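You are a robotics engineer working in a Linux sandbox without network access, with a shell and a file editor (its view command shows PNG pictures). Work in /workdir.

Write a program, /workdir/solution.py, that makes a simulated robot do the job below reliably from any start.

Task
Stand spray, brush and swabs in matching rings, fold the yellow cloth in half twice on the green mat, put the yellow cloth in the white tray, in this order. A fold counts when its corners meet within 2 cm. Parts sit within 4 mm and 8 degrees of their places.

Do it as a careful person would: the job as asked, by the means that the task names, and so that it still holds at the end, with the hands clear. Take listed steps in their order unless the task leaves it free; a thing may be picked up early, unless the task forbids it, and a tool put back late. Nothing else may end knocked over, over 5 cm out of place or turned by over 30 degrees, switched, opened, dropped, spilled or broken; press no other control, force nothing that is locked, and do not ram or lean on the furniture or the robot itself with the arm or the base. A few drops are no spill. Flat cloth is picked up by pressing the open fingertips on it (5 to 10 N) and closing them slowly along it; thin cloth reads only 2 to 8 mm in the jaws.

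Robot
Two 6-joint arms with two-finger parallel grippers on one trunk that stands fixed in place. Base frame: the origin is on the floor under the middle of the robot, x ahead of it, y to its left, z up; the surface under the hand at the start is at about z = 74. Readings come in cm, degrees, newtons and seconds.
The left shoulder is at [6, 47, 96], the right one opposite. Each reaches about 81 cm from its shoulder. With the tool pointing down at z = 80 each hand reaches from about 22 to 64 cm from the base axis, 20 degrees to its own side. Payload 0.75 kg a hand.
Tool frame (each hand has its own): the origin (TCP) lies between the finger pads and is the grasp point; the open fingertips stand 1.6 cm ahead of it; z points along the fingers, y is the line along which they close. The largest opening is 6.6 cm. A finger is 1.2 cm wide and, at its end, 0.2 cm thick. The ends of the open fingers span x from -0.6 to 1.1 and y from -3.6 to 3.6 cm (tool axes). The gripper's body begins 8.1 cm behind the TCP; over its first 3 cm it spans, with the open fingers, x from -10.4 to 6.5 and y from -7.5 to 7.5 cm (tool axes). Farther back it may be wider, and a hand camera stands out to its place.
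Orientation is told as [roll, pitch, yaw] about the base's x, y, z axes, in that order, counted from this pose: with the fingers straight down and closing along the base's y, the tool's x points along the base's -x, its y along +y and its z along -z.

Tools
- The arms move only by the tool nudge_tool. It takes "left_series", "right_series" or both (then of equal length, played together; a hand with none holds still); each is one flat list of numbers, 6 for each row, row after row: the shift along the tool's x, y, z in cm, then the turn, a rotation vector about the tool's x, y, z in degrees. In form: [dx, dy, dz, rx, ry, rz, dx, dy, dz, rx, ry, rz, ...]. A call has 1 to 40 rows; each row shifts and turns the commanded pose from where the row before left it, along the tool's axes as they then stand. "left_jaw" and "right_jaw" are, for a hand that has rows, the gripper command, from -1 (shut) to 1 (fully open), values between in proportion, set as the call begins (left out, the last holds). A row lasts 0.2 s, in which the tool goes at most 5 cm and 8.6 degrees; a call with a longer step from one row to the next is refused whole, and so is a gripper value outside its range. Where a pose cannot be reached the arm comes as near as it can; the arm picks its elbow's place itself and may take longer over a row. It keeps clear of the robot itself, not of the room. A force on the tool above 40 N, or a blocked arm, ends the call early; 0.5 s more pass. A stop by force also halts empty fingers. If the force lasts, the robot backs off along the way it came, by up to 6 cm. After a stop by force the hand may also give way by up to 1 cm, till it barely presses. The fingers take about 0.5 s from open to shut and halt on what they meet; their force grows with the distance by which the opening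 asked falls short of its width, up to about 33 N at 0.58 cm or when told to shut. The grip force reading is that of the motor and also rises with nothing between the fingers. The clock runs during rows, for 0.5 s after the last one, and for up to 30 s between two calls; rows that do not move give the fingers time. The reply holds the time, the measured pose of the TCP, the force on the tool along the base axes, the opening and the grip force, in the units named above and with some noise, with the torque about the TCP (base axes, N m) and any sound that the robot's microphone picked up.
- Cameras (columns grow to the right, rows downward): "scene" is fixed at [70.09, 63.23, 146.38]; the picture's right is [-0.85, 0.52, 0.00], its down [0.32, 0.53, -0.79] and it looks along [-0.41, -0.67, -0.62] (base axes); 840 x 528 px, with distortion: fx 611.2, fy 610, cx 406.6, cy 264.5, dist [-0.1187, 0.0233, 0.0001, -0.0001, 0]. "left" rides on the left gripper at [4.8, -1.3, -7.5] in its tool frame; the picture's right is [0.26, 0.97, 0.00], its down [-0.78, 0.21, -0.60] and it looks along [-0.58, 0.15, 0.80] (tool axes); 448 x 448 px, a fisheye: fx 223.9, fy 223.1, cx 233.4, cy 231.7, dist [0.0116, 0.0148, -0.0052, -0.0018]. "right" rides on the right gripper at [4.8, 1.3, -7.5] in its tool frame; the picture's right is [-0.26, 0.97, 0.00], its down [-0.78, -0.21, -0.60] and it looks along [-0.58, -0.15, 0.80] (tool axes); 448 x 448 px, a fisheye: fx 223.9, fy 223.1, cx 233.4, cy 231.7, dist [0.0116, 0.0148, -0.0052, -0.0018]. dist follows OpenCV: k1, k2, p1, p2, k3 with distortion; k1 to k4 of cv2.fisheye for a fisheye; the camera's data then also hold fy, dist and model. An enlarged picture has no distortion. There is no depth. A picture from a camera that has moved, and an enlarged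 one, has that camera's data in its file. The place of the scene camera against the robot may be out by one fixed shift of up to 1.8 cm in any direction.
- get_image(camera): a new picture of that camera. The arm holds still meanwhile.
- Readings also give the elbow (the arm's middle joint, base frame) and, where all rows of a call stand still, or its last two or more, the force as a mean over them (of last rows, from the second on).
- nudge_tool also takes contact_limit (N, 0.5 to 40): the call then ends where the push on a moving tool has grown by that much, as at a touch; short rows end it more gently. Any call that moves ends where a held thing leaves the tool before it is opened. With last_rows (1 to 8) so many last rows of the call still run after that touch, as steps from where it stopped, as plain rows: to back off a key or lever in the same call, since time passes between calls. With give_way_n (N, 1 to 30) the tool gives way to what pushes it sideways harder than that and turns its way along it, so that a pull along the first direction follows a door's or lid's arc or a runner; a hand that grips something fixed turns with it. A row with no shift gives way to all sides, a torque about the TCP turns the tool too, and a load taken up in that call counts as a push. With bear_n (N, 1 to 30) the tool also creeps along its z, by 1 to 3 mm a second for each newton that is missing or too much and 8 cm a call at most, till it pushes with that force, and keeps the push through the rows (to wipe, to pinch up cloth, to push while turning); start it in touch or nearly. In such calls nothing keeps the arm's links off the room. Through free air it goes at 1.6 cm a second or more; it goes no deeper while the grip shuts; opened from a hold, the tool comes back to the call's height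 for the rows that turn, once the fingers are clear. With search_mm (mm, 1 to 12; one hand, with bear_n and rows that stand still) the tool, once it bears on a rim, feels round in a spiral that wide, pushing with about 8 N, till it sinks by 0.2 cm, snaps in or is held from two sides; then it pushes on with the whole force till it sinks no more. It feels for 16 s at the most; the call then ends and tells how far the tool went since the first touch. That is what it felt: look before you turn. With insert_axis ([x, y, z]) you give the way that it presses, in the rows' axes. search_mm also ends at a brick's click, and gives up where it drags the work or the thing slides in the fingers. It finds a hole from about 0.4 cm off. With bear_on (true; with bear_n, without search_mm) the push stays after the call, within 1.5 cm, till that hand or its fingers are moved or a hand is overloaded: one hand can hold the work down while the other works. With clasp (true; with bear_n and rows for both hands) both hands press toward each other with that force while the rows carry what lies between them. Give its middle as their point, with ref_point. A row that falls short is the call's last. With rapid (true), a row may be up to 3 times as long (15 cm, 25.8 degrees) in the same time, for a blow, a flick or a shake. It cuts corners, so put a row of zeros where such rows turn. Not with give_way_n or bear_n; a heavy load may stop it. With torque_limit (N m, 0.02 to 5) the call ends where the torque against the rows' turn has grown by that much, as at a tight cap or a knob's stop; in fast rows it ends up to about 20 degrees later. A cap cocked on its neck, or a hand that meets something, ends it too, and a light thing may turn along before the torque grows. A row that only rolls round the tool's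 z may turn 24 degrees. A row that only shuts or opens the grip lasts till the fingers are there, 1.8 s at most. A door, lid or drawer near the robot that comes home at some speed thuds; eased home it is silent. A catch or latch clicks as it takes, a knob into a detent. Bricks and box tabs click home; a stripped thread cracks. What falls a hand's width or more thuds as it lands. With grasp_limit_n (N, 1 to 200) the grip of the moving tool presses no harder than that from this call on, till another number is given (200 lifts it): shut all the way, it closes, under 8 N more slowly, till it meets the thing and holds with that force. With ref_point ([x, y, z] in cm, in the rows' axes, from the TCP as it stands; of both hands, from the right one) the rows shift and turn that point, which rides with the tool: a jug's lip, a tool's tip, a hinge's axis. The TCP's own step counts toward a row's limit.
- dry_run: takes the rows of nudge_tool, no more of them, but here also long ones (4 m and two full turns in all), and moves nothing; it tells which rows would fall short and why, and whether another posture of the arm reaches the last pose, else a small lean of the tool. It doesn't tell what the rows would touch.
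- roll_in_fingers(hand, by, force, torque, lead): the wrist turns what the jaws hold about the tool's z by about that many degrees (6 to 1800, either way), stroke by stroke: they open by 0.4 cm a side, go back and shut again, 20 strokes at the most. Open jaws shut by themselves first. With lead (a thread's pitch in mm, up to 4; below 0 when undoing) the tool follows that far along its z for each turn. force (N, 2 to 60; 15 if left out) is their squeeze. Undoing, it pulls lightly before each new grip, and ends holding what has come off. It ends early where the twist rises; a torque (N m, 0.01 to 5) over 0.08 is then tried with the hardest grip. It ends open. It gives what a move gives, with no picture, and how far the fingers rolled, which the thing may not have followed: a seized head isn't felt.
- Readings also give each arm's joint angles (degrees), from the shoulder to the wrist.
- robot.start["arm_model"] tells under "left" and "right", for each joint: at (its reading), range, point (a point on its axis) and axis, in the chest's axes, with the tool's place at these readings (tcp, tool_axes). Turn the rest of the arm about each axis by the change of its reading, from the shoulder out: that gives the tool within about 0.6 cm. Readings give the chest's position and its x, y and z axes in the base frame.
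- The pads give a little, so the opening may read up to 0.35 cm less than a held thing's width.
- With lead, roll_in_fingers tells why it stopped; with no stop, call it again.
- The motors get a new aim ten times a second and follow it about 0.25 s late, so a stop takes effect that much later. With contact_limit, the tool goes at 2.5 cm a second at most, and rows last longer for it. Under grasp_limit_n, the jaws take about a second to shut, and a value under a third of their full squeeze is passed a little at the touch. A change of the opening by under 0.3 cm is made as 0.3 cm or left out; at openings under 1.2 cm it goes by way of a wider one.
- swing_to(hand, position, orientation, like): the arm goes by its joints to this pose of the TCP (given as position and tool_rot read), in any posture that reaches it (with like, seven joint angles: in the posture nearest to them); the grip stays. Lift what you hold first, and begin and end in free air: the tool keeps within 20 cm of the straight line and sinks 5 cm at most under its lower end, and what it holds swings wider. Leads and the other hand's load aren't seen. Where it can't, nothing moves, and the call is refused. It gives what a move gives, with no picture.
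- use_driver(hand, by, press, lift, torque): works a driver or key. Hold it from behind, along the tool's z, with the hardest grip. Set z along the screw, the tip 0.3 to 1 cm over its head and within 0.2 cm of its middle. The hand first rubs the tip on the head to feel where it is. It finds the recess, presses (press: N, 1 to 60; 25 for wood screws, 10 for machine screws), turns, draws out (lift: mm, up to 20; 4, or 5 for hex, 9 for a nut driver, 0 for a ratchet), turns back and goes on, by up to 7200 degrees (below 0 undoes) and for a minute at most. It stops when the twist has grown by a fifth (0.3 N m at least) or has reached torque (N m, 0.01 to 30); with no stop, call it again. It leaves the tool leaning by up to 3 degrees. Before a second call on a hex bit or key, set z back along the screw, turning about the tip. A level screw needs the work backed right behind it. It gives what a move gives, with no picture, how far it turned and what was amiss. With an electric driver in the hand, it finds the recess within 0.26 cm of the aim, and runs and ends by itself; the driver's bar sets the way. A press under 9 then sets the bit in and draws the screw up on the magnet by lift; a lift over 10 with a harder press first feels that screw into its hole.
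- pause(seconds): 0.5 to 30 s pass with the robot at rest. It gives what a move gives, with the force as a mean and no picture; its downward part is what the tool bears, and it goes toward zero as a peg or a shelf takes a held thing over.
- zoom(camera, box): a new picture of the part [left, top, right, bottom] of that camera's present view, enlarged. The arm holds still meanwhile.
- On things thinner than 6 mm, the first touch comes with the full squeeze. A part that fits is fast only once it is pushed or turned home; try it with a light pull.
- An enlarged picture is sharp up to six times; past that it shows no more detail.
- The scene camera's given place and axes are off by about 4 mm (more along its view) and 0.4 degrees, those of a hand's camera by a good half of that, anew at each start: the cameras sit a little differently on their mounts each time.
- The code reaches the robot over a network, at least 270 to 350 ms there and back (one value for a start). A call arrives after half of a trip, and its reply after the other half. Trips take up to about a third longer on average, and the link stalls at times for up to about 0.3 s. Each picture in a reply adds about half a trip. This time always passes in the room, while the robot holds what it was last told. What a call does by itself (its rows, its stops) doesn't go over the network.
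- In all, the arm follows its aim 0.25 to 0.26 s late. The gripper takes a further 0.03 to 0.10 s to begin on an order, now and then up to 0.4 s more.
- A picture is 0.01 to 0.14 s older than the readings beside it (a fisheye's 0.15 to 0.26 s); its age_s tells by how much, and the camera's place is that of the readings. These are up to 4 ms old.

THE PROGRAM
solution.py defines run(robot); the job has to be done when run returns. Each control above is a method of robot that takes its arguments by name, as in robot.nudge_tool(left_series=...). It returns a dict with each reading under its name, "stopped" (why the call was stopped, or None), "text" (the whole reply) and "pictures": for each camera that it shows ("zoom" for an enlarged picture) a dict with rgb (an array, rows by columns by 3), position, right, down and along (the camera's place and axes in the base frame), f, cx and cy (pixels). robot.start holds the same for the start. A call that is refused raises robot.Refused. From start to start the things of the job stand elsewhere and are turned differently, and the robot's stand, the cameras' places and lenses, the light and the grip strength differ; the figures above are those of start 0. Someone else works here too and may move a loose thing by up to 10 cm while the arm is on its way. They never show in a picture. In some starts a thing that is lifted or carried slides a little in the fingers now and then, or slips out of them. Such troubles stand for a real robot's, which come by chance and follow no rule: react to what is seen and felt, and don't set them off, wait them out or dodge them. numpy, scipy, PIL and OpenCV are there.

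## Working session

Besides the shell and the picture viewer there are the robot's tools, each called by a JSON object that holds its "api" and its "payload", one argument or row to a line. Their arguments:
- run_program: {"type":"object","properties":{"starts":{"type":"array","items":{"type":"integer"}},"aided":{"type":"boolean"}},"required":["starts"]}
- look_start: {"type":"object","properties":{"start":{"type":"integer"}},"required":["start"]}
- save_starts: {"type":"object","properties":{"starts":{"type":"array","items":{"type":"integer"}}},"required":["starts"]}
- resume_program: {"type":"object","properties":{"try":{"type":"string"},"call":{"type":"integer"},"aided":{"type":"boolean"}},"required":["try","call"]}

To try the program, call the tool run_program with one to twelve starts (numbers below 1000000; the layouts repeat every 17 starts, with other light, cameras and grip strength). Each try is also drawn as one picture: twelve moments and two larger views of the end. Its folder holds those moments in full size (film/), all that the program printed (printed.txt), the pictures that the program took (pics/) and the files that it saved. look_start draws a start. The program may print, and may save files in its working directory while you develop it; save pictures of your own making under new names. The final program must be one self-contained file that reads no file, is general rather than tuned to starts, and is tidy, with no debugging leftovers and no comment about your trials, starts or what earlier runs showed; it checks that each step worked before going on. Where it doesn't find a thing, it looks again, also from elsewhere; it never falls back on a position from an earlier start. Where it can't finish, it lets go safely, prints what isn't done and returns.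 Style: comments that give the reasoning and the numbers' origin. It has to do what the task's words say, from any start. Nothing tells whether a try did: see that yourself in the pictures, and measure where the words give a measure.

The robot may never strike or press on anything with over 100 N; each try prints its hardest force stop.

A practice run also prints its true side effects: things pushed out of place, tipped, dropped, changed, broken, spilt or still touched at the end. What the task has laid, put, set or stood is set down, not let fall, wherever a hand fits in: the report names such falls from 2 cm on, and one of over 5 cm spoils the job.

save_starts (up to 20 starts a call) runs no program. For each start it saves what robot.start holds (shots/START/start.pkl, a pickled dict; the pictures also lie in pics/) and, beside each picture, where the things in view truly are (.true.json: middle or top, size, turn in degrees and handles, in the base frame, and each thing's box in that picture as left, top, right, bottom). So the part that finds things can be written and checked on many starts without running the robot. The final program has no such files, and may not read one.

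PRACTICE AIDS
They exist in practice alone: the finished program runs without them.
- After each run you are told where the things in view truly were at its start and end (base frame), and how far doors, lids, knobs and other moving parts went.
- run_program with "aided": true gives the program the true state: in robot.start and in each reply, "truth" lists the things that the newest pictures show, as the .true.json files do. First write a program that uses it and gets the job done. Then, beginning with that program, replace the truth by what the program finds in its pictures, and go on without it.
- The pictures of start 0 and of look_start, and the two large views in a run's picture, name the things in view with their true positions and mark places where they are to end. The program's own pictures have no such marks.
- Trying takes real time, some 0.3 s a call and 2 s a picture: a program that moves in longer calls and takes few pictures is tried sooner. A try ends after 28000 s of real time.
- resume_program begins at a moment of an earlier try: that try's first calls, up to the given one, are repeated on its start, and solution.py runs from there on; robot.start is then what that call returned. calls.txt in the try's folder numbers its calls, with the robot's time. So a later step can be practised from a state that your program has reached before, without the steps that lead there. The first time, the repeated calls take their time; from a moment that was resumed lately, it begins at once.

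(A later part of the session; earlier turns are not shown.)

```bash
cd /workdir && cat src/g_cloth.py src/x_fold.py
```

```text
# ---------------------------------------------------------------- seeing the cloth

LAYER = 0.2   # the cloth's thickness


def cloth_border(view, z):
    """The cloth's outline in a view, laid on a level: points and outward normals."""
    pixels, normals, within, beyond = border(view, is_yellow, np.array([1.0, 0.0, -1.0]))
    points, normals = on_level(view, pixels, normals, z)
    # A dark grey neighbour is a finger or an arm in front of the cloth, not its edge.
    keep = view.shows(points + 0.3 * normals) & (is_green(beyond) | (beyond.max(1) > 0.45 * within.max(1)))
    return points[keep], normals[keep]


def cloth_outline(views, middle, z):
    """The outline of what is yellow in some view and green in none; None if that is no more than a scrap."""
    step, half = 0.2, 36
    grid = table_grid(middle, half, step) + UP * (z - TABLE)
    yellow, green = np.zeros((2, len(grid)), bool)
    for view in views:
        colours, shown = view.colours(grid), view.shows(grid)
        yellow |= is_yellow(colours) & shown
        green |= is_green(colours) & shown
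    side = round(len(grid) ** 0.5)
    area = cv2.morphologyEx((yellow & ~green).reshape(side, side).astype(np.uint8), cv2.MORPH_OPEN, np.ones((3, 3)))
    LOG.image(np.dstack([area * 255, yellow.reshape(side, side) * np.uint8(255), green.reshape(side, side) * np.uint8(100)]).transpose(1, 0, 2)[::-1, ::-1].copy(), 'map')  # dbg
    contour = max(cv2.findContours(area, cv2.RETR_EXTERNAL, cv2.CHAIN_APPROX_NONE)[0], key=cv2.contourArea, default=None)
    if contour is None or cv2.contourArea(contour) * step ** 2 < 80:
        return None
    return grid.reshape(side, side, 3)[contour[:, 0, 1], contour[:, 0, 0]]


class Sheet:
    """The cloth as it lies, open or folded: a four-sided figure.

    Its corners are counted from the near left one: near left, near right, far right, far left.
    """

    def __init__(self, outline):
        self.outline = outline
        yaw = (cv2.minAreaRect(outline[:, :2].astype(np.float32))[2] + 45) % 90 - 45
        self.away, self.left = heading(yaw), heading(yaw + 90)
        self.normals = [(a * self.away, b * self.left) for a, b in ((-1, 1), (-1, -1), (1, -1), (1, 1))]
        self.corners = np.array([outline[np.argmax(outline @ (a + b))] for a, b in self.normals])
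        self.middle = self.corners.mean(0)
        self.size = np.ptp(outline @ self.away), np.ptp(outline @ self.left)


def corner_in(view, guess, normals, reach):
    """Where two edges with about these normals meet near a guess; None if they don't show there."""
    points, outward = cloth_border(view, guess[2])
    corner = guess
    for band in (reach, reach, 0.7, 0.5, 0.5):
        shift = np.zeros(3)
        for normal, other in (normals, normals[::-1]):
            along, out = (corner - points) @ other, (points - corner) @ normal
            # The edges wave over a hand's length, so only their last 5 cm count.
            use = (outward @ normal > 0.8) & (np.abs(out) < band + 0.2 * along) & (along > 0.4) & (along < 5)
            if use.sum() < 5 or np.ptp(along[use]) < 1.2:
                return None
            shift += normal * np.polyfit(along[use], out[use], 1)[1]
        corner = corner + shift
    return corner


# ---------------------------------------------------------------- handling the cloth

def smooth_step(x):
    x = np.clip(x, 0, 1)
    return x * x * (3 - 2 * x)


def mirrored(vector, normal):
    return vector - 2 * (vector @ normal) * normal


class Hold:
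    """One hand's pinch at the cloth's rim, near a corner.

    The inner finger pins the cloth at `inset` from the corner; the outer one stands `width` from it toward
    `out`, on the mat, and pushes the rim up into the jaws.
    """

    def __init__(self, hand, corner, normals, inset, out, width, roll=1.5):
        self.hand, self.corner, self.normals = hand, corner, normals
        self.inset, self.out, self.width = inset, out, width
        radial = bearing(corner - hand.shoulder)
        self.yaw = min((bearing(out) + 90, bearing(out) - 90), key=lambda yaw: abs(wrap(yaw - radial)))
        # Both tips must touch, so the tool may lean only in the plane of its pads: as little as reach allows.
        for self.lean in range(0, 47, 2):
            self.axes = turn(np.cross(UP, out) * roll) @ tool_axes(self.yaw, self.lean)
            self.tip = np.array([min(0.06 * self.lean, 0.6), 0, TIP])   # leaning, a tip stands on its corner
            self.reachable = hand.reaches(self.over(0)) and hand.reaches(self.over(5))
            if self.reachable:
                break

    def pose(self, point, axes):
        return point - axes @ self.tip, axes

    def over(self, height):
        middle = self.corner + self.inset + self.out * self.width / 2
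        return self.pose(at_height(middle, MAT_TOP + height), self.axes)

    @property
    def point(self):
        """Where the fingertips are."""
        return self.hand.pose[0] + self.hand.pose[1] @ self.tip

    def see_corner(self, view, reach):
        corner = corner_in(view, self.corner, self.normals, reach)
        P('  corner', self.hand.name, corner, None if corner is None else corner - self.corner)  # dbg
        if corner is not None:
            self.corner = corner
        return corner is not None


class Folder:
    def __init__(self, bench):
        self.bench, self.rig = bench, bench.rig

    def see(self, layers):
        """The cloth from both hands, shut and well above it, and from the scene camera."""
        bench, rig = self.bench, self.rig
        bench.travel({hand: (bench.mat.middle + [-8, 13 * hand.side, 20], tool_axes(0)) for hand in rig.hands},
                     jaws={hand: 0 for hand in rig.hands}, step=4.0)
        views = [bench.locate(hand) for hand in rig.hands] + [rig.look()]
        outline = cloth_outline(views, bench.mat.middle, MAT_TOP + layers * LAYER)
        if outline is None:
            raise Trouble("the yellow cloth was not found")
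        sheet = Sheet(outline)
        P('sheet', sheet.corners[:, :2].round(1).tolist(), np.round(sheet.size, 1), TRUE('yellow cloth'))  # dbg
        return sheet

    def pinch(self, holds):
        """Pinch the cloth up with one or both hands. Tells whether each then holds some of it."""
        bench, rig, hands = self.bench, self.rig, [hold.hand for hold in holds]
        bench.travel({hold.hand: hold.over(6) for hold in holds}, jaws={hold.hand: hold.width for hold in holds})
        for hold in holds:
            hold.see_corner(bench.locate(hold.hand), 1.5)
        rig.move({hold.hand: [hold.over(2)] for hold in holds}, step=1.5, hold=1)
        for hold in holds:
            hold.see_corner(rig.look(hold.hand), 0.8)
        rig.move({hold.hand: [hold.over(1), hold.over(-0.1)] for hold in holds}, step=0.5, pressing=True)
        rig.stay(hands, 8, bear_n=7)
        for hold in holds:
            # The tips stand on the mat, which tells the hand's height better than its camera did.
            P('  touch', hold.hand.name, hold.point[2] - MAT_TOP, LOG.calls[-1][hold.hand.name]['F'])  # dbg
            hold.hand.correct(UP * (MAT_TOP + 0.05 - hold.point[2]), np.eye(3))
            hold.see_corner(rig.look(hold.hand), 0.8)
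            P('  inset', hold.hand.name, hold.inset, hold.point - hold.out * hold.width / 2 - hold.corner)  # dbg
            hold.inset = at_height(hold.point - hold.out * hold.width / 2 - hold.corner, 0)
        # The jaws shut a centimetre at a time while the hand follows, so that the inner finger stays put.
        opening = holds[0].width
        while opening > 0:
            narrower = opening - 1 if opening > 2.25 else 0
            rig.push({hold.hand: -hold.out * (opening - max(narrower, 0.4)) / 2 for hold in holds}, 2,
                     jaws={hand: narrower for hand in hands}, bear_n=7, grasp_limit_n=SQUEEZE)
            opening = narrower
        rig.stay(hands, 2, jaws={hand: 0 for hand in hands})
        # Bearing has crept the command along the fingers by an unknown length; it is taken back in steps.
        for _ in range(6):
            down = [hold.hand for hold in holds if hold.point[2] < MAT_TOP + 0.45]
            if down:
                rig.move({hand: [backed(hand.pose, 0.9)] for hand in down}, step=0.9)
        P('PINCHED', [(hold.hand.name, hold.lean, hold.hand.opening, hold.point - hold.corner - hold.inset) for hold in holds])  # dbg
        return all(hand.opening > 0.05 for hand in hands)


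def CLOTH(rig, tag):
    v = rig.look(); c = np.array(TRUE('yellow cloth')); t = LOG.truth['yellow cloth']
    mid = np.array(t['centre']) if 'centre' in t else c.mean(0)
    rig.enlarge(None, v, [mid], 17)
    P(tag, c.tolist(), 'top', t['top_z'], 'dL', (c[3] - c[0]).round(1), 'dR', (c[2] - c[1]).round(1), 'dB', (c[0] - c[1]).round(1), 'max %.1f' % max(length(a - b) for a in c for b in c))
    return c

def lay(F, holds, targets, across_fold, V, layers):
    """across_fold: unit vector from the fold line toward the side that is lifted."""
    rig, bench = F.rig, F.bench
    hands = [h.hand for h in holds]
    def path(hold, target):
        start, end = hold.point, at_height(target + mirrored(hold.inset, across_fold), MAT_TOP + layers * LAYER + V['z'])
        twist = -2 * wrap(bearing(hold.out) - bearing(across_fold))
        outward = mirrored(hold.out, across_fold)
        lean0, lean1 = heading(hold.yaw) * hold.lean, -outward * V['te']
        poses = []
        for s in np.linspace(0, 1, 25)[1:]:
            f = (1 - np.cos(np.pi * s)) / 2
            point = start + f * (end - start) + UP * V['H'] * (4 * f * (1 - f)) ** V['p']
            lean = lean0 + f * (lean1 - lean0); radial = unit(at_height(point - hold.hand.shoulder, 0))
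            for extra in range(0, 60, 1):
                l = lean + radial * extra
                pose = hold.pose(point, tool_axes(hold.yaw + twist * smooth_step((s - 0.1) / 0.7), length(l), bearing(l)))
                if length(hold.hand.elbow_and_wrist(hold.hand.as_read(pose))[1] - hold.hand.shoulder) < 59.2: break
            poses.append(pose)
        P('  end lean', l, 'target', end)
        return poses, outward
    plans = [path(h, t) for h, t in zip(holds, targets)]
    rig.move({h.hand: p[0][:12] for h, p in zip(holds, plans)}, step=2.0)
    CLOTH(rig, '  mid')
    rig.move({h.hand: p[0][12:20] for h, p in zip(holds, plans)}, step=2.0, hold=1)
    for h, t, p in zip(holds, targets, plans):
        view = bench.locate(h.hand)
        c = corner_in(view, at_height(t, MAT_TOP + LAYER), [mirrored(n, across_fold) for n in h.normals], 1.5)
        P('  bottom', h.hand.name, t, c)
    CLOTH(rig, '  pre')
    rig.move({h.hand: p[0][20:] for h, p in zip(holds, plans)}, step=0.8, hold=1, pressing=True)
    for h in holds: P('  at', h.hand.name, h.point, h.hand.opening, LOG.calls[-1][h.hand.name]['F'])
    CLOTH(rig, '  end')
    W = V['open']
    rig.push({h.hand: p[1] * W / 2 * V['follow'] for h, p in zip(holds, plans)}, 4, jaws={h: W for h in hands})
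    CLOTH(rig, '  open')
    if V['wipe']:
        rig.move({h.hand: [raised(h.hand.pose, V['wipe'][0]), (h.hand.pose[0] + UP * V['wipe'][0] + p[1] * V['wipe'][1], h.hand.pose[1])] for h, p in zip(holds, plans)}, step=0.8)
    rig.move({h.hand: [raised(h.hand.pose, 4)] for h in holds}, step=1.0)

VARS = [dict(te=0, z=0.0, open=4.5, follow=1, wipe=None), dict(te=0, z=0.2, open=3.0, follow=1, wipe=(0.7, 4)),
        dict(te=25, z=0.7, open=2.0, follow=0, wipe=(1.5, 3)), dict(te=15, z=0.3, open=1.5, follow=0, wipe=(0.5, 5))]

def run(robot):
    robot = LOG.wrap(robot)
    try:
        V = dict(phi=55, d=3.0, H=10.5, p=0.7); V.update(VARS[VAR % len(VARS)]); P(V)
        bench = Bench(robot); bench.survey(); rig = bench.rig
        F = Folder(bench); sheet = F.see(1); c0 = np.array(TRUE('yellow cloth'))
        holds = []
        for hand, k in ((bench.left, 3), (bench.right, 2)):
            out = heading(bearing(sheet.away) + hand.side * V['phi'])
            holds.append(Hold(hand, sheet.corners[k], sheet.normals[k], -out * V['d'], out, V['d'] + 1))
        if not F.pinch(holds): return
        lay(F, holds, sheet.corners[:2], sheet.away, V, 2)
        sheet = F.see(2); c = CLOTH(rig, 'FOLD1'); P('shift', (c - c0)[:2].round(1).tolist())
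        bench.travel({bench.right: bench.parked(bench.right)})
        a = (8, 5.5, 3)[VAR // 4 % 3]; P('a', a)
        # the left end, a cm from the near edge
        edge = sheet.outline[np.abs((sheet.outline - sheet.corners[0]) @ sheet.away - a) < 0.7]
        edge = edge[np.argmax(edge @ sheet.left)]
        hold = Hold(bench.left, sheet.corners[0], sheet.normals[0], at_height(edge - sheet.left * 3.5 - sheet.corners[0], 0), sheet.left, 4.5, roll=3)
        if not F.pinch([hold]): return
        lay(F, [hold], sheet.corners[1:2], unit(sheet.corners[0] - sheet.corners[1]), V, 4)
        sheet = F.see(4); c = CLOTH(rig, 'FOLD2')
    except Exception as e:
        import traceback; P('TROUBLE', traceback.format_exc()[-900:])
    finally:
        LOG.save()
```

```bash
cd /workdir && cat src/b_rig.py src/c_mat.py src/e_bench.py
```

```text
# ---------------------------------------------------------------- the robot

FULL_OPENING = 6.6
TIP = 1.6            # the fingertips stand this far ahead of the TCP
# Friction lets each joint rest anywhere within so many degrees of its aim (measured with small steps).
DEAD_BAND = np.array([0.14, 1.05, 0.42, 0.12, 0.23, 0.12])
SAG = 0.033          # degrees that the shoulder hangs lower for each further cm of reach (measured)


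def finger_corners(opening, side):
    """Corners of one finger in the tool frame: a wedge that widens from its tip to 5.2 by 2.7 cm."""
    levels = ((TIP, 0.6, 0.0, 0.3), (-3.5, 2.7, 0.0, 2.7), (-8.1, 2.3, 0.0, 2.7))
    return np.array([[x, side * (opening / 2 + y), z]
                     for z, half, *faces in levels for x in (-half, half) for y in faces])


class Hand:
    """One hand: its readings, its arm's geometry, and how far it truly lies from where it is read.

    The true pose differs from the read one by a shift and a turn about the TCP that change only slowly
    with the posture, so they are kept from one look of the hand's camera to the next.
    """

    def __init__(self, name, start):
        self.name = name
        self.side = 1 if name == "left" else -1
        model = start["arm_model"][name]
        chain = np.array([model["point"][k] for k in (1, 3, 5)] + [model["tcp"]], float)
        self.shoulder = start["chest position"] + chain[0] @ start["chest axes"]
        self.upper_arm, self.forearm, self.wrist_to_tcp = length(np.diff(chain, axis=0))
        self.shift, self.rotation = np.zeros(3), np.eye(3)
        self.slack = np.zeros(6)   # where each joint's aim lies in its dead band
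        self.note(start)
        self.anchor()

    def note(self, reply):
        angles = Rotation.from_euler("xyz", reply[self.name + "_tool_rot"], degrees=True)
        self.read = np.array(reply[self.name + "_position"], float), angles.as_matrix() @ FINGERS_DOWN
        self.opening = reply[self.name + "_finger_gap"]

    @property
    def pose(self):
        return self.read[0] + self.shift, self.rotation @ self.read[1]

    def as_read(self, pose):
        return pose[0] - self.shift, self.rotation.T @ pose[1]

    def correct(self, shift, rotation):
        self.shift, self.rotation = self.shift + shift, rotation @ self.rotation

    def elbow_and_wrist(self, read):
        wrist = read[0] - self.wrist_to_tcp * read[1][:, 2]
        span = wrist - self.shoulder
        along = (length(span) + (self.upper_arm ** 2 - self.forearm ** 2) / length(span)) / 2
        rise = np.sqrt(max(self.upper_arm ** 2 - along ** 2, 4.0))
        return self.shoulder + along * unit(span) + rise * across(unit(span), UP), wrist

    def reaches(self, pose):
        """Within reach with 1.2 cm to spare, and with the wrist bent: a straight one spins the forearm."""
        read = self.as_read(pose)
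        elbow, wrist = self.elbow_and_wrist(read)
        return (length(wrist - self.shoulder) < self.upper_arm + self.forearm - 1.2
                and unit(wrist - elbow) @ read[1][:, 2] < np.cos(np.radians(20)))

    def jacobian(self, read):
        """How the tool shifts and turns for one degree of each of the six joints."""
        elbow, wrist = self.elbow_and_wrist(read)
        hinge, forearm, tool = unit(np.cross(UP, wrist - self.shoulder)), unit(wrist - elbow), read[1][:, 2]
        axes = np.array([UP, hinge, hinge, forearm, unit(np.cross(forearm, tool)), tool])
        pivots = np.array([self.shoulder, self.shoulder, elbow, wrist, wrist, wrist])
        return np.c_[np.radians(np.cross(axes, read[0] - pivots)), axes].T

    def joint_steps(self, start, end):
        """The joints' steps between two near poses (damped, for a stretched arm)."""
        jacobian = self.jacobian(end)
        step = np.r_[end[0] - start[0], turn_vector(end[1] @ start[1].T)]
        return np.linalg.solve(jacobian.T @ jacobian + 1e-4 * np.eye(6), jacobian.T @ step)

    def aim_for(self, read):
        """The command under which the arm, with its present slack, rests at a pose."""
        lag = self.slack.copy()
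        lag[1] -= SAG * (length((read[0] - self.shoulder)[:2]) - 30)
        step = self.jacobian(read) @ lag
        return read[0] + step[:3], turn(step[3:]) @ read[1]

    def lead(self, start, end):
        """The command for a short step: each joint that has to move is aimed across its dead band first."""
        # The factor lets a step of a tenth of the band ask for all of it, yet ignores the readings' noise.
        self.slack = np.clip(self.slack + 20 * self.joint_steps(start, end), -DEAD_BAND, DEAD_BAND)
        return self.aim_for(end)

    def anchor(self):
        """Count further steps from where the hand has got to."""
        self.aim = self.aim_for(self.read)


def steps_between(starts, ends, step, angle):
    """Several hands' moves, cut into as many equal steps as the longest needs."""
    count = max(max(length(b[0] - a[0]) / step, length(turn_vector(b[1] @ a[1].T)) / angle, 1)
                for a, b in zip(starts, ends))
    count = int(np.ceil(count))
    return [[blend(a, b, (k + 1) / count) for a, b in zip(starts, ends)] for k in range(count)]


class Rig:
    """The robot's controls, in true poses."""

    def __init__(self, robot):
        self.robot = robot
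        self.left, self.right = self.hands = Hand("left", robot.start), Hand("right", robot.start)
        self.scene_error = np.zeros(3), np.eye(3)

    def play(self, hands, stages, jaws=None, hold=0, **options):
        """Lead the commanded poses through stages (one pose a hand). Returns why it was stopped, or None."""
        rows = []
        for stage in stages:
            for aims in steps_between([hand.aim for hand in hands], stage, 4.9, 8.4):   # the limits of a row
                rows.append([np.r_[(aim[0] - hand.aim[0]) @ hand.aim[1], turn_vector(hand.aim[1].T @ aim[1])]
                             for hand, aim in zip(hands, aims)])
                for hand, aim in zip(hands, aims):
                    hand.aim = aim
        rows = np.array(rows + [np.zeros((len(hands), 6))] * hold).round(4)
        for hand, opening in (jaws or {}).items():
            options[hand.name + "_jaw"] = float(np.clip(2 * opening / FULL_OPENING - 1, -1, 1))
        for first in range(0, len(rows), 40):
            series = {hand.name + "_series": rows[first:first + 40, k].ravel().tolist() for k, hand in enumerate(hands)}
            reply = self.robot.nudge_tool(**series, **options)
            for hand in self.hands:
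                hand.note(reply)
            LOG.call(self, hands, reply, options)  # dbg
            if reply["stopped"]:
                for hand in hands:
                    # A stop makes the measured pose the commanded one.
                    hand.aim, hand.slack = hand.read, np.zeros(6)
                break
        return reply["stopped"]

    def move(self, paths, step=3.0, pressing=False, **options):
        """Take hands through lists of true poses, `step` cm to a row of 0.2 s.

        With `pressing`, what a hand falls short is kept as a push, and the next move takes it back first.
        """
        hands = list(paths)
        last, stages = [hand.read for hand in hands], []
        for poses in zip(*paths.values()):
            for reads in steps_between(last, [hand.as_read(pose) for hand, pose in zip(hands, poses)], step, 6.5):
                stages.append([hand.lead(a, b) for hand, a, b in zip(hands, last, reads)])
                last = reads
        stopped = self.play(hands, stages, **options)
        if not (pressing or stopped):
            for hand in hands:
                hand.anchor()
        return stopped

    def stay(self, hands, rows, **options):
        return self.play(hands, [[hand.aim for hand in hands]], hold=rows - 1, **options)

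    def push(self, shifts, rows, **options):
        """Shift the commands of hands that touch something, so that they keep their push."""
        self.play(list(shifts), [[(hand.aim[0] + shift * (k + 1) / rows, hand.aim[1]) for hand, shift in shifts.items()]
                                 for k in range(rows)], **options)

    def look(self, hand=None, box=None):
        """A picture from a hand's camera or the scene camera, whole or enlarged, in its true place."""
        camera = hand.name if hand else "scene"
        if box is None:
            view = View(self.robot.get_image(camera=camera)["pictures"][camera])
        else:
            view = View(self.robot.zoom(camera=camera, box=box)["pictures"]["zoom"])
        LOG.picture(self, hand, view)  # dbg
        if hand is None:
            return view.moved(*self.scene_error, view.eye)
        view = view.moved(hand.shift, hand.rotation, hand.read[0])
        point, axes = hand.pose
        for side in (1, -1):
            corners = finger_corners(hand.opening, side)
            # Points along all chords, since a fisheye bends the finger's edges.
            chords = corners[:, None, None] + np.linspace(0, 1, 5)[:, None] * (corners - corners[:, None])[:, :, None]
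            chords = chords.reshape(-1, 3)
            view.block(point + chords[chords[:, 2] > -6] @ axes.T, margin=0.02 * view.f[0])
        if view.fisheye:
            pixels = np.dstack(np.meshgrid(*map(np.arange, view.size)))
            # The lens shows 61 degrees to each side, and the gripper's body fills what looks backward.
            rays = view.rays(pixels)
            view.blocked |= (rays @ view.axes[:, 2] < np.cos(np.radians(61))) | (rays @ axes[:, 2] < 0.1)
        return view

    def enlarge(self, hand, whole, points, margin):
        """An enlarged picture of some points, with a margin in cm; `whole` is the camera's present view."""
        pixels = whole.project(points)
        middle = (pixels.min(0) + pixels.max(0)) / 2
        half = np.ptp(pixels, axis=0) / 2 + margin * whole.f / length(np.mean(points, 0) - whole.eye)
        half = whole.size * np.clip((half / whole.size).max(), 1 / 12, 1 / 3)   # sharp up to six times
        middle = np.clip(middle, half, whole.size - half)
        return self.look(hand, [int(x) for x in np.r_[middle - half, middle + half]])


# ---------------------------------------------------------------- the mat as a landmark

def border(view, matches, weights):
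    """The border of one colour's area to a fraction of a pixel: pixels, outward normals, colours within and beyond.

    The weights on red, green and blue make a measure that is high on that colour and low on its neighbours.
    """
    area = matches(cv2.GaussianBlur(view.rgb, (0, 0), 1.0)).astype(np.uint8)
    area = cv2.morphologyEx(area, cv2.MORPH_OPEN, np.ones((3, 3), np.uint8))
    contours = [c[:, 0] for c in cv2.findContours(area, cv2.RETR_LIST, cv2.CHAIN_APPROX_NONE)[0] if len(c) > 30]
    pixels = np.concatenate(contours + [np.zeros((1, 2))])[::2]
    soft = cv2.GaussianBlur(area.astype(np.float32), (0, 0), 2)
    normals = -unit(view.sample(np.dstack([cv2.Sobel(soft, -1, 1, 0), cv2.Sobel(soft, -1, 0, 1)]), pixels))
    steps = np.linspace(-2.5, 3.5, 13)
    profile = view.sample(view.smooth, pixels[:, None] + steps[:, None] * normals[:, None])
    # The edge lies where the measure has fallen half way: the area under its normalised profile.
    chroma = profile @ weights
    high, low = chroma[:, :2].mean(1), chroma[:, -2:].mean(1)
    share = np.clip((chroma - low[:, None]) / np.maximum(high - low, 1)[:, None], 0, 1)
    offset = steps[0] + (share[:, 1:] + share[:, :-1]).sum(1) * (steps[1] - steps[0]) / 2
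    keep = (high - low > 0.55 * high) & ((pixels > 5) & (pixels < view.size - 6)).all(1)
    return ((pixels + offset[:, None] * normals)[keep], normals[keep],
            profile[keep, :2].mean(1), profile[keep, -2:].mean(1))


def mat_border(view):
    """Where the green meets the grey table. A darker neighbour is a finger or an arm in front of the mat."""
    pixels, normals, within, beyond = border(view, is_green, np.array([-1.0, 1.0, 0.0]))
    keep = (beyond.max(1) > 0.7 * within.max(1)) & (hsv(beyond)[1] < 0.25)
    return pixels[keep], normals[keep]


def on_level(view, pixels, normals, z):
    """Border pixels and their normals, laid on a level."""
    points = view.on_level(pixels, z)
    return points, unit(np.cross(UP, view.on_level(pixels + normals[:, ::-1] * [-1, 1], z) - points))


class Mat:
    def __init__(self, middle, yaw):
        self.middle, self.yaw = at_height(middle, MAT_TOP), yaw

    def outline(self):
        steps = np.arange(-MAT_SIZE / 2, MAT_SIZE / 2, 0.1)[:, None]
        normals = [heading(self.yaw + 90 * k) for k in range(4)]
        points = [self.middle + n * MAT_SIZE / 2 + steps * np.cross(UP, n) for n in normals]
        return np.concatenate(points), np.repeat(normals, len(steps), 0)

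    def holds(self, points, margin=0.0):
        local = (points - self.middle) @ turn(UP * self.yaw)
        return np.abs(local[..., :2]).max(-1) < MAT_SIZE / 2 + margin


def find_mat(view):
    """The square of the mat's size on which most of the green border lies, or None."""
    points, normals = on_level(view, *mat_border(view), MAT_TOP)
    near = length(points[:, :2]) < 110   # no farther than the arms could work
    points, normals = points[near], normals[near]
    best, most = None, 60
    for yaw in np.arange(-45, 45, 0.5):
        middle, support = np.zeros(3), []
        for axis in (heading(yaw), heading(yaw + 90)):
            facing = normals @ axis
            votes = (points @ axis - np.sign(facing) * MAT_SIZE / 2)[np.abs(facing) > 0.95]
            if len(votes) < 15:
                break
            # Opposite edges may disagree by 1 cm, as the camera's given height is off by up to 2 cm.
            apart = np.abs(votes[:, None] - votes)
            agree = votes[apart[np.argmax((apart < 1.5).sum(1))] < 1.5]
            middle += axis * agree.mean()
            support.append(np.exp(-(apart / 0.3) ** 2).sum() ** 0.5)
        if len(support) == 2 and sum(support) > most:
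            best, most = Mat(middle, yaw), sum(support)
    return best


def register(view, mat, about, spread):
    """The shift and turn (about a point) that lay the mat's border in a view on its known outline.

    spread: how far the camera may be off, in cm and degrees. Also returns the number of points that fit.
    """
    pixels, normals = mat_border(view)
    rays, outward = view.rays(pixels), view.rays(pixels + normals)
    rays, outward = rays[rays[:, 2] < -0.15], outward[rays[:, 2] < -0.15]
    if len(rays) < 30:
        return np.zeros(3), np.eye(3), 0
    points, lines = mat.outline()
    tree, prior, error = cKDTree(points), np.diag(np.repeat(spread, 3) ** -2.0), np.zeros(6)
    # Each round trusts only points within so many pixels of their line: wide first, then narrow.
    for scale in (25, 15, 10, 6, 4, 2.5, 1.5, 1, 1, 1):
        rotation = turn(error[3:])
        arm = rotation @ (view.eye - about)
        eye, ray, beside = about + arm + error[:3], rays @ rotation.T, outward @ rotation.T
        slant = np.maximum(-ray[:, 2], 0.03)
        apart, nearest = tree.query(eye + ray * ((eye[2] - MAT_TOP) / slant)[:, None])
        sight, normal = points[nearest] - eye, lines[nearest]
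        # The miss is the ray's angle to the plane through the eye and the outline's tangent.
        plane = unit(np.cross(np.cross(UP, normal), sight))
        plane *= np.sign((plane * normal).sum(1))[:, None]
        distance = length(sight)[:, None]
        miss = (plane * ray).sum(1) * view.f[0]
        slopes = view.f[0] * np.c_[plane / distance, np.radians(np.cross(ray, plane) + np.cross(arm, plane) / distance)]
        same_side = (unit(beside - ray) * plane).sum(1) > 0.7
        close = apart < 3 * scale * distance[:, 0] / view.f[0] / slant + 0.1
        weights = same_side * close / (1 + (miss / scale) ** 2) ** 2
        weighted = slopes.T * weights / (2 * scale) ** 2
        error -= np.linalg.solve(weighted @ slopes + prior, weighted @ miss + prior @ error)
    return error[:3], turn(error[3:]), int((weights > 0.25).sum())


# ---------------------------------------------------------------- what is known of the bench

TRAVEL = TABLE + 16.5   # at this height of the TCP the whole hand clears the standing spray
GOOD_FIT = 0.55         # a right fit has 0.7 and more of its outline on edges, a wrong one under 0.5


class Bench:
    """Where the mat, the tray and the loose items were last seen, and the ways to look for them."""

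    def __init__(self, robot):
        self.rig = Rig(robot)
        self.left, self.right = self.rig.hands
        self.mat = self.tray = None
        self.places = {}     # (foot, axis) of each item that isn't in its ring
        self.filled = []     # the items that are

    def locate(self, hand, spread=(0.4, 1.5)):
        """Correct a hand's pose by what its camera sees of the mat; returns the corrected view."""
        view = self.rig.look(hand)
        about = hand.pose[0]
        shift, rotation, count = register(view, self.mat, about, spread)
        P('locate', hand.name, shift, turn_vector(rotation), count)  # dbg
        if count < 60:
            return view
        hand.correct(shift, rotation)
        return view.moved(shift, rotation, about)

    def survey(self):
        """Find the mat, and calibrate all three cameras on it."""
        scene = self.rig.look()
        self.mat = find_mat(scene)
        if self.mat is None:
            # The arms may hide it: with the hands apart, any of the cameras will do.
            self.rig.move({hand: [(np.array([32, 22 * hand.side, TABLE + 30]), tool_axes(0))] for hand in self.rig.hands})
            scene = self.rig.look()
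            self.mat = find_mat(scene) or find_mat(self.rig.look(self.left)) or find_mat(self.rig.look(self.right))
        if self.mat is None:
            raise Trouble("the green mat was not found")
        self.rig.move({hand: [(self.mat.middle + [-10, 13 * hand.side, 18], tool_axes(0))] for hand in self.rig.hands},
                      step=4.5, hold=1)
        for hand in self.rig.hands:
            self.locate(hand, (2.0, 5.0))
        # The arms know the base frame better than the scene camera does, so the mat is placed by them.
        common = at_height((self.left.shift + self.right.shift) / 2, 0)
        self.mat = Mat(self.mat.middle - common, self.mat.yaw)
        for hand in self.rig.hands:
            hand.correct(-common, np.eye(3))
        self.rig.scene_error = register(scene, self.mat, scene.eye, (2.0, 0.5))[:2]
        P('mat', self.mat.middle, self.mat.yaw, self.left.shift, self.right.shift)  # dbg

    def parked(self, hand):
        """A pose beside the mat's near corner, out of the other hand's way."""
        return self.mat.middle + [-15, 28 * hand.side, 22], tool_axes(0)

    def travel(self, poses, **options):
        """Take hands to poses by way of the travelling height."""
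        def lifted(pose):
            return at_height(pose[0], max(pose[0][2], TRAVEL)), pose[1]

        return self.rig.move({hand: [lifted(hand.pose), lifted(pose), pose] for hand, pose in poses.items()},
                             hold=1, **options)

    def overview(self, spot):
        """Views of a spot from the right hand, above and in front of it, and from the scene camera."""
        hand = self.right
        yaw = bearing(spot - hand.shoulder)
        self.travel({hand: (at_height(spot, TABLE + 19) - heading(yaw) * 9, tool_axes(yaw, 25))},
                    jaws={hand: FULL_OPENING}, step=4.0)
        return [self.locate(hand), self.rig.look()]

    def overviews(self, spot):
        """One overview after another: first of a spot, then of the places round it."""
        for offset in ((0, 0), (4, 13), (4, -13), (-14, 8), (-14, -14), (0, 0)):
            yield self.overview(spot + np.r_[offset, 0])

    def work_area(self):
        """The table as far as the right hand reaches."""
        grid = table_grid(self.right.shoulder, 80, 0.4)
        return grid[(length(grid - at_height(self.right.shoulder, TABLE)) < 80) & (grid[:, 0] > 20)]

    def see_tray(self, views):
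        """Follow the tray in the first view, or else look for it anew in all. Tells whether it was seen."""
        for anew in (False, True):
            guess = find_tray(views, self.work_area(), self.filled) if anew else self.tray
            if guess is not None:
                tray, fit = guess.fitted(views[:1])
                P('tray', anew, tray.foot, round(tray.yaw, 1), round(fit, 2), TRUE('white tray'))  # dbg
                if fit > GOOD_FIT:
                    self.tray = tray
                    return True
        return False

    def beyond_tray(self):
        """The spot from which the rings and the things behind them show in one picture."""
        self.tray = self.tray or find_tray([self.rig.look()], self.work_area(), self.filled)
        if self.tray is None:
            return self.mat.middle + [8, -MAT_SIZE * 0.8, 0]   # the right arm's own part of the table
        return self.tray.foot + heading(self.tray.yaw) * 8

    def see_items(self, views):
        """Note which items stand in their rings and where the others are; those not seen are forgotten."""
        grid = self.work_area()
        grid = grid[~self.tray.holds(grid, 0.5) & (length(grid - self.tray.foot) < 40)]
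        self.places = {}
        for item in ITEMS:
            if item in self.filled:
                continue
            foot, mark = find_standing(views, item, grid)
            if mark > 0.3:
                foot, _, fit = fit_item(views[:1], item, foot, UP, (1, 1, 0.3), 0.1, 0.8)
                P('found', item.name, foot, round(mark, 2), round(fit, 2), TRUE(NAMES[item.name]))  # dbg
                if fit > GOOD_FIT:
                    self.places[item] = foot, UP

    def obstacles(self, but=None):
        return np.concatenate([self.tray.surface()] + [item.surface(*place) for item, place in self.places.items()
                                                       if item is not but])
```

```bash
cd /workdir && cat src/d_solids.py src/z_items.py
```

```text
# ---------------------------------------------------------------- round things and their rings

class Item:
    """A round thing that goes into the ring of its colour. All sizes are measured on the things."""

    def __init__(self, name, colour, radius, body, crown, height, grip, slot):
        self.name, self.colour = name, colour
        self.radius, self.body = radius, body       # the coloured cylinder
        self.crown, self.height = crown, height     # radius and top of the cap, bristles or swab heads
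        self.grip = grip                            # where the fingers take it, from its foot
        self.slot = slot                            # its ring's place, left of the middle ring
        self.bore, self.rim = radius + 0.075, radius + 0.405

    def outline(self, foot, axis, eye):
        """The edges of the coloured cylinder: (colour, points, outward normals)."""
        edge = limb(foot, axis, self.radius, eye)
        bevel = 0.15
        foot_seen = (eye - foot) @ axis < 0
        span = (edge, 360 - edge) if foot_seen else (-edge, edge)
        points, normals = arc(foot + axis * bevel, axis, self.radius - bevel, eye, *span, 18)
        return [(self.colour, *flanks(foot, axis, self.radius, 0.3, self.body - 0.3, eye, 16)),
                (self.colour, points + bevel * normals, normals)]

    def outline_over_ring(self, foot, eye):
        return [(self.colour, *flanks(foot, UP, self.radius, RING_HEIGHT + 0.6, self.body - 0.2, eye, 12))]

    def ring_outline(self, foot, eye, filled=False):
        """The ring against the tray, and its lit top face against its shaded walls."""
        edge, top = limb(foot, UP, self.rim, eye), foot + UP * RING_HEIGHT
        near = [(self.colour, *flanks(foot, UP, self.rim, 0.3, RING_HEIGHT - 0.3, eye, 7)),
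                (self.colour, *arc(foot, UP, self.rim, eye, -edge, edge, 16)),
                ("white", *arc(top, UP, self.rim, eye, -edge, edge, 16))]
        if filled:
            return near + self.outline_over_ring(foot, eye)
        bore, outward = arc(top, UP, self.bore, eye, 0, 350, 36)
        return near + [(self.colour, *arc(top, UP, self.rim, eye, edge, 360 - edge, 16)), ("white", bore, -outward)]

    def surface(self, foot, axis):
        return np.r_[tube(foot, axis, self.radius, 0, self.body), tube(foot, axis, self.crown, self.body, self.height)]


# The grip leaves the fingertips over the ring when the thing is home, and lies over its centre of mass.
ITEMS = (Item("spray", "blue", 1.6, 7.8, 1.0, 11.2, 6.0, 6.6),
         Item("brush", "red", 1.1, 5.3, 0.95, 8.5, 4.9, 0.0),
         Item("swabs", "black", 1.4, 6.7, 1.25, 8.0, 5.2, -6.2))
RING_HEIGHT = 3.0
TRAY_FLOOR = TABLE + 0.4
TRAY_SIZE = np.array([26.0, 20.6])
RINGS_FROM_MIDDLE = 10.1        # along the tray, from its middle to the row of rings
WELL_FROM_MIDDLE = -2.7         # and to the middle of the 19.8 cm square well for the cloth


def limb(foot, axis, radius, eye):
    """The angle, from the side that faces the eye, at which a cylinder turns out of sight."""
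    return np.degrees(np.arccos(min(radius / length(np.cross(eye - foot, axis)), 0.99)))


def spokes(axis, first, angles):
    angles = np.radians(angles)[:, None]
    return np.cos(angles) * first + np.sin(angles) * np.cross(axis, first)


def arc(middle, axis, radius, eye, start, end, count):
    """Points of a circle, with the outward normals of the planes in which the eye sees it there."""
    radial = spokes(axis, across(axis, eye - middle), np.linspace(start, end, count))
    points = middle + radius * radial
    normals = unit(np.cross(np.cross(axis, radial), points - eye))
    return points, normals * np.sign((normals * radial).sum(1))[:, None]


def flanks(foot, axis, radius, low, high, eye, count):
    edge = limb(foot, axis, radius, eye)
    normals = np.repeat(spokes(axis, across(axis, eye - foot), [-edge, edge]), count, 0)
    return foot + radius * normals + np.tile(np.linspace(low, high, count), 2)[:, None] * axis, normals


def tube(foot, axis, radius, low, high):
    radial = spokes(axis, across(axis, np.array([0.48, 0.6, 0.64])), np.arange(0, 360, 30))
    levels = np.linspace(low, high, int((high - low) / 0.7) + 2)
    return (foot + radius * radial + levels[:, None, None] * axis).reshape(-1, 3)


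# Weights on red, green and blue that make the step from a grey ground to each colour about 1, once it is
# divided by the brightness. "white" is for a lit face beside a shaded one.
TINTS = {"blue": np.array([-3.0, 0, 3.0]), "red": np.array([2.2, -2.2, 0]), "black": -np.ones(3), "white": np.ones(3)}


def brightness(colours):
    return colours.sum(-1) + 40   # the 40 keeps the grain of dark pixels down


def tint(colours, colour):
    return -np.log(brightness(colours)) if colour == "black" else colours @ TINTS[colour] / brightness(colours)


def contrast(views, outline):
    """How well an outline that may be 3 mm off parts its colour from the ground: 0 to about 1."""
    total, count = 0.0, 10.0   # an outline that is hardly seen gets no high mark
    for view in views:
        for colour, points, normals in outline(view.eye):
            if colour != "white":
                inside, outside = view.colours(points - 0.35 * normals), view.colours(points + 0.35 * normals)
                step = tint(inside, colour) - tint(outside, colour)
                seen = view.shows(points + 0.35 * normals)
                total += np.clip(step / 0.5, -0.5, 1)[seen].sum()
                count += seen.sum()
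    return total / count


def coloured(views, colour, points):
    """Which points show a colour in some view."""
    found = np.zeros(points.shape[:-1], bool)
    for view in views:
        colours = view.colours(points)
        if colour == "black":   # no hue to go by: it is what is much darker than most of the picture
            match = brightness(colours) < 0.58 * np.median(brightness(view.smooth[view.blocked == 0]))
        else:
            match = tint(colours, colour) > 0.5
        found |= match & view.shows(points)
    return found


def table_grid(middle, half, step):
    steps = np.arange(-half, half + 1e-6, step)
    return at_height(middle, TABLE) + np.stack(np.meshgrid(steps, steps, [0.0]), -1).reshape(-1, 3)


def nearest_edges(view, colour, points, normals, reach):
    """How far along its normal each point's edge lies, whether there is one, and the picture's grain in cm."""
    pixel = length(points - view.eye).mean() / view.f[0]
    half, span = max(1.2 * pixel, reach / 8), max(reach, 2.5 * pixel)
    offsets = np.linspace(-span, span, 25)
    inside, outside = (view.colours(points[:, None] + (offsets + side * half)[:, None] * normals[:, None])
                       for side in (-1, 1))
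    # From afar only a step toward the right colour counts. Close by, any sharp step does: gloss washes
    # the colour out at a cylinder's sides, and a thing in its ring has the same colour on both.
    steps = (inside - outside) @ TINTS[colour] if reach > 0.2 else 2.5 * length(inside - outside)
    steps /= brightness(inside.mean(1))[:, None]
    peak = np.argmax(steps * (1 - 0.35 * (offsets / span) ** 2), 1)
    height = steps[np.arange(len(points)), peak]
    mass = np.clip(steps - 0.6 * height[:, None], 0, None) + 1e-9
    mass *= np.abs(offsets - offsets[peak][:, None]) < 1.5 * half
    return mass @ offsets / mass.sum(1), (height > 0.1) & (peak > 0) & (peak < 24), pixel


def fit_edges(views, outline, spread, reach=1.0):
    """Least squares fit of outline(x, view) to the edges in some views, from x = 0 give or take `spread`.

    Returns x and the share of the visible outline that then lies on an edge.
    """
    x, prior = np.zeros(len(spread)), np.diag(np.array(spread, float) ** -2)
    for limit in np.r_[np.geomspace(reach, 0.15, 5), 0.1, 0.1]:
        slopes, misses, weights, fits = [], [], [], []
        for view in views:
            varied = [outline(x + 1e-3 * step, view) for step in np.eye(len(x))]
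            for part, (colour, points, normals) in enumerate(outline(x, view)):
                miss, found, pixel = nearest_edges(view, colour, points, normals, limit)
                seen = view.shows(points)
                noise = np.hypot(0.8 * pixel, 0.015)
                scale = max(limit / 4, noise)
                slopes.append(np.stack([((other[part][1] - points) * normals).sum(1) / 1e-3 for other in varied], 1))
                misses.append(miss)
                weights.append((found & seen) / (1 + (miss / scale) ** 2) ** 2 / noise ** 2)
                fits.append((found & (np.abs(miss) < 1.5 * scale))[seen])
                LOG.edges(view, points, seen, found & (np.abs(miss) < 1.5 * scale), limit == reach and part == 0 and view is views[0])  # dbg
        slopes, misses, weights, fits = map(np.concatenate, (slopes, misses, weights, fits))
        x = x + np.linalg.solve(slopes.T * weights @ slopes + prior, slopes.T @ (weights * misses) - prior @ x)
    LOG.draw(slopes.T * weights @ slopes + prior)  # dbg
    return x, fits.sum() / max(len(fits), 20)


def fit_item(views, item, foot, axis, spread, lean, reach=1.0):
    """An item's foot and axis near a guess, and how well they fit. It leans about the place of the grip."""
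    first = across(axis, np.array([0.48, 0.6, 0.64]))
    sideways = np.array([first, np.cross(axis, first)])

    def place(x):
        leant = unit(axis + np.radians(x[3:]) @ sideways)
        return foot + x[:3] + item.grip * (axis - leant), leant

    x, fit = fit_edges(views, lambda x, view: item.outline(*place(x), view.eye), [*spread, lean, lean], reach)
    return *place(x), fit


class Tray:
    """The tray, placed by the foot of its middle ring and the bearing from its well to its rings."""

    def __init__(self, foot, yaw, filled):
        self.foot, self.yaw, self.filled = foot, yaw, filled   # filled: the items that stand in it
        self.middle = foot - heading(yaw) * RINGS_FROM_MIDDLE
        self.well = self.middle + heading(yaw) * WELL_FROM_MIDDLE

    def ring(self, item):
        return self.foot + heading(self.yaw + 90) * item.slot

    def holds(self, points, margin=0.0):
        local = (points - self.middle) @ turn(UP * self.yaw)
        return (np.abs(local[..., :2]) < TRAY_SIZE / 2 + margin).all(-1)

    def surface(self):
        return np.concatenate([tube(self.ring(item), UP, item.rim, 2, RING_HEIGHT) for item in ITEMS]
                              + [item.surface(self.ring(item), UP) for item in self.filled])

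    def outline(self, eye):
        return [part for item in ITEMS for part in item.ring_outline(self.ring(item), eye, item in self.filled)]

    def fitted(self, views, reach=0.8):
        def varied(x):
            return Tray(self.foot + x[:3], self.yaw + x[3], self.filled)

        x, fit = fit_edges(views, lambda x, view: varied(x).outline(view.eye), [1.0, 1.0, 0.3, 4.0], reach)
        return varied(x), fit


def find_tray(views, grid, filled):
    """The tray from its blue and its red ring, which nothing else matches as a pair; or None."""
    def best_rings(item):
        feet = grid + UP * (TRAY_FLOOR - TABLE)
        wall = tube(np.zeros(3), UP, (item.bore + item.rim) / 2, RING_HEIGHT, RING_HEIGHT)[:12]
        feet = feet[coloured(views, item.colour, feet + UP * 2.2)]
        feet = feet[coloured(views, item.colour, feet[:, None] + wall).mean(1) > 0.4]
        marks = [contrast(views, lambda eye: item.ring_outline(foot, eye, item in filled)) for foot in feet]
        return feet[np.argsort(marks)[::-1][:25]]

    blue, red = ITEMS[:2]
    reds, blues = best_rings(red), best_rings(blue)
    trays = [Tray(r, bearing(b - r) - 90, filled) for r in reds for b in blues
             if abs(length(b - r) - blue.slot) < 0.4]
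    marks = [contrast(views, tray.outline) for tray in trays]
    P('tray marks', len(reds), len(blues), len(trays), np.max(marks, initial=0))  # dbg
    return trays[np.argmax(marks)] if trays and max(marks) > 0.3 else None


def find_standing(views, item, grid):
    """The best place on the grid for an upright item, and its mark."""
    feet = grid[coloured(views, item.colour, grid + UP * 1.5)]
    feet = feet[coloured(views, item.colour, feet[:, None] + np.outer([0.3, 3.0, item.body - 0.6], UP)).sum(1) >= 2]
    marks = [contrast(views, lambda eye: item.outline(foot, UP, eye)) for foot in feet]
    return (feet[np.argmax(marks)], max(marks)) if marks else (None, 0.0)


# ---------------------------------------------------------------- room for the gripper

# Lower and upper corners in the tool frame: the fingers' rail, the wrist, and the housing and the
# camera that stand out on either side (the camera is taken on both sides of the middle).
GRIPPER_BOXES = np.array([[[-3.2, -7.7, -12.0], [3.2, 7.7, -8.1]], [[-4.0, -4.0, -24.0], [4.0, 4.0, -12.0]],
                          [[-10.8, -2.6, -14.0], [-3.0, 2.6, -8.1]], [[3.0, -2.8, -10.0], [6.5, 2.8, -6.5]]])


def clearance(pose, opening, points):
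    """The least distance from the gripper to some points."""
    local = (points - pose[0]) @ pose[1]
    x, y, z = np.abs(local[:, 0]), np.abs(local[:, 1]) - opening / 2, local[:, 2]
    width = np.clip((TIP - z) / 5.1, 0, 1)   # the wedge of finger_corners
    beyond = np.c_[x - 0.6 - 2.1 * width, np.maximum(-y, y - 0.3 - 2.4 * width), np.maximum(z - TIP, -8.1 - z)]
    boxes = np.maximum(GRIPPER_BOXES[:, :1] - local, local - GRIPPER_BOXES[:, 1:])
    outside = np.concatenate([beyond[None], boxes])
    return (length(np.maximum(outside, 0)) + np.minimum(outside.max(-1), 0)).min()


def backed(pose, distance):
    return pose[0] - distance * pose[1][:, 2], pose[1]


def raised(pose, height):
    return pose[0] + UP * height, pose[1]


def run(robot):
    robot = LOG.wrap(robot); LOG.drawing = False
    try:
        bench = Bench(robot)
        bench.survey()
        bench.rig.move({bench.left: [bench.parked(bench.left)]}, step=4.5)
        for item in ITEMS:
            Stander(bench, item).run()
    except Exception as e:
        import traceback; P('TROUBLE', traceback.format_exc()[-900:])
    finally:
        LOG.save()
```

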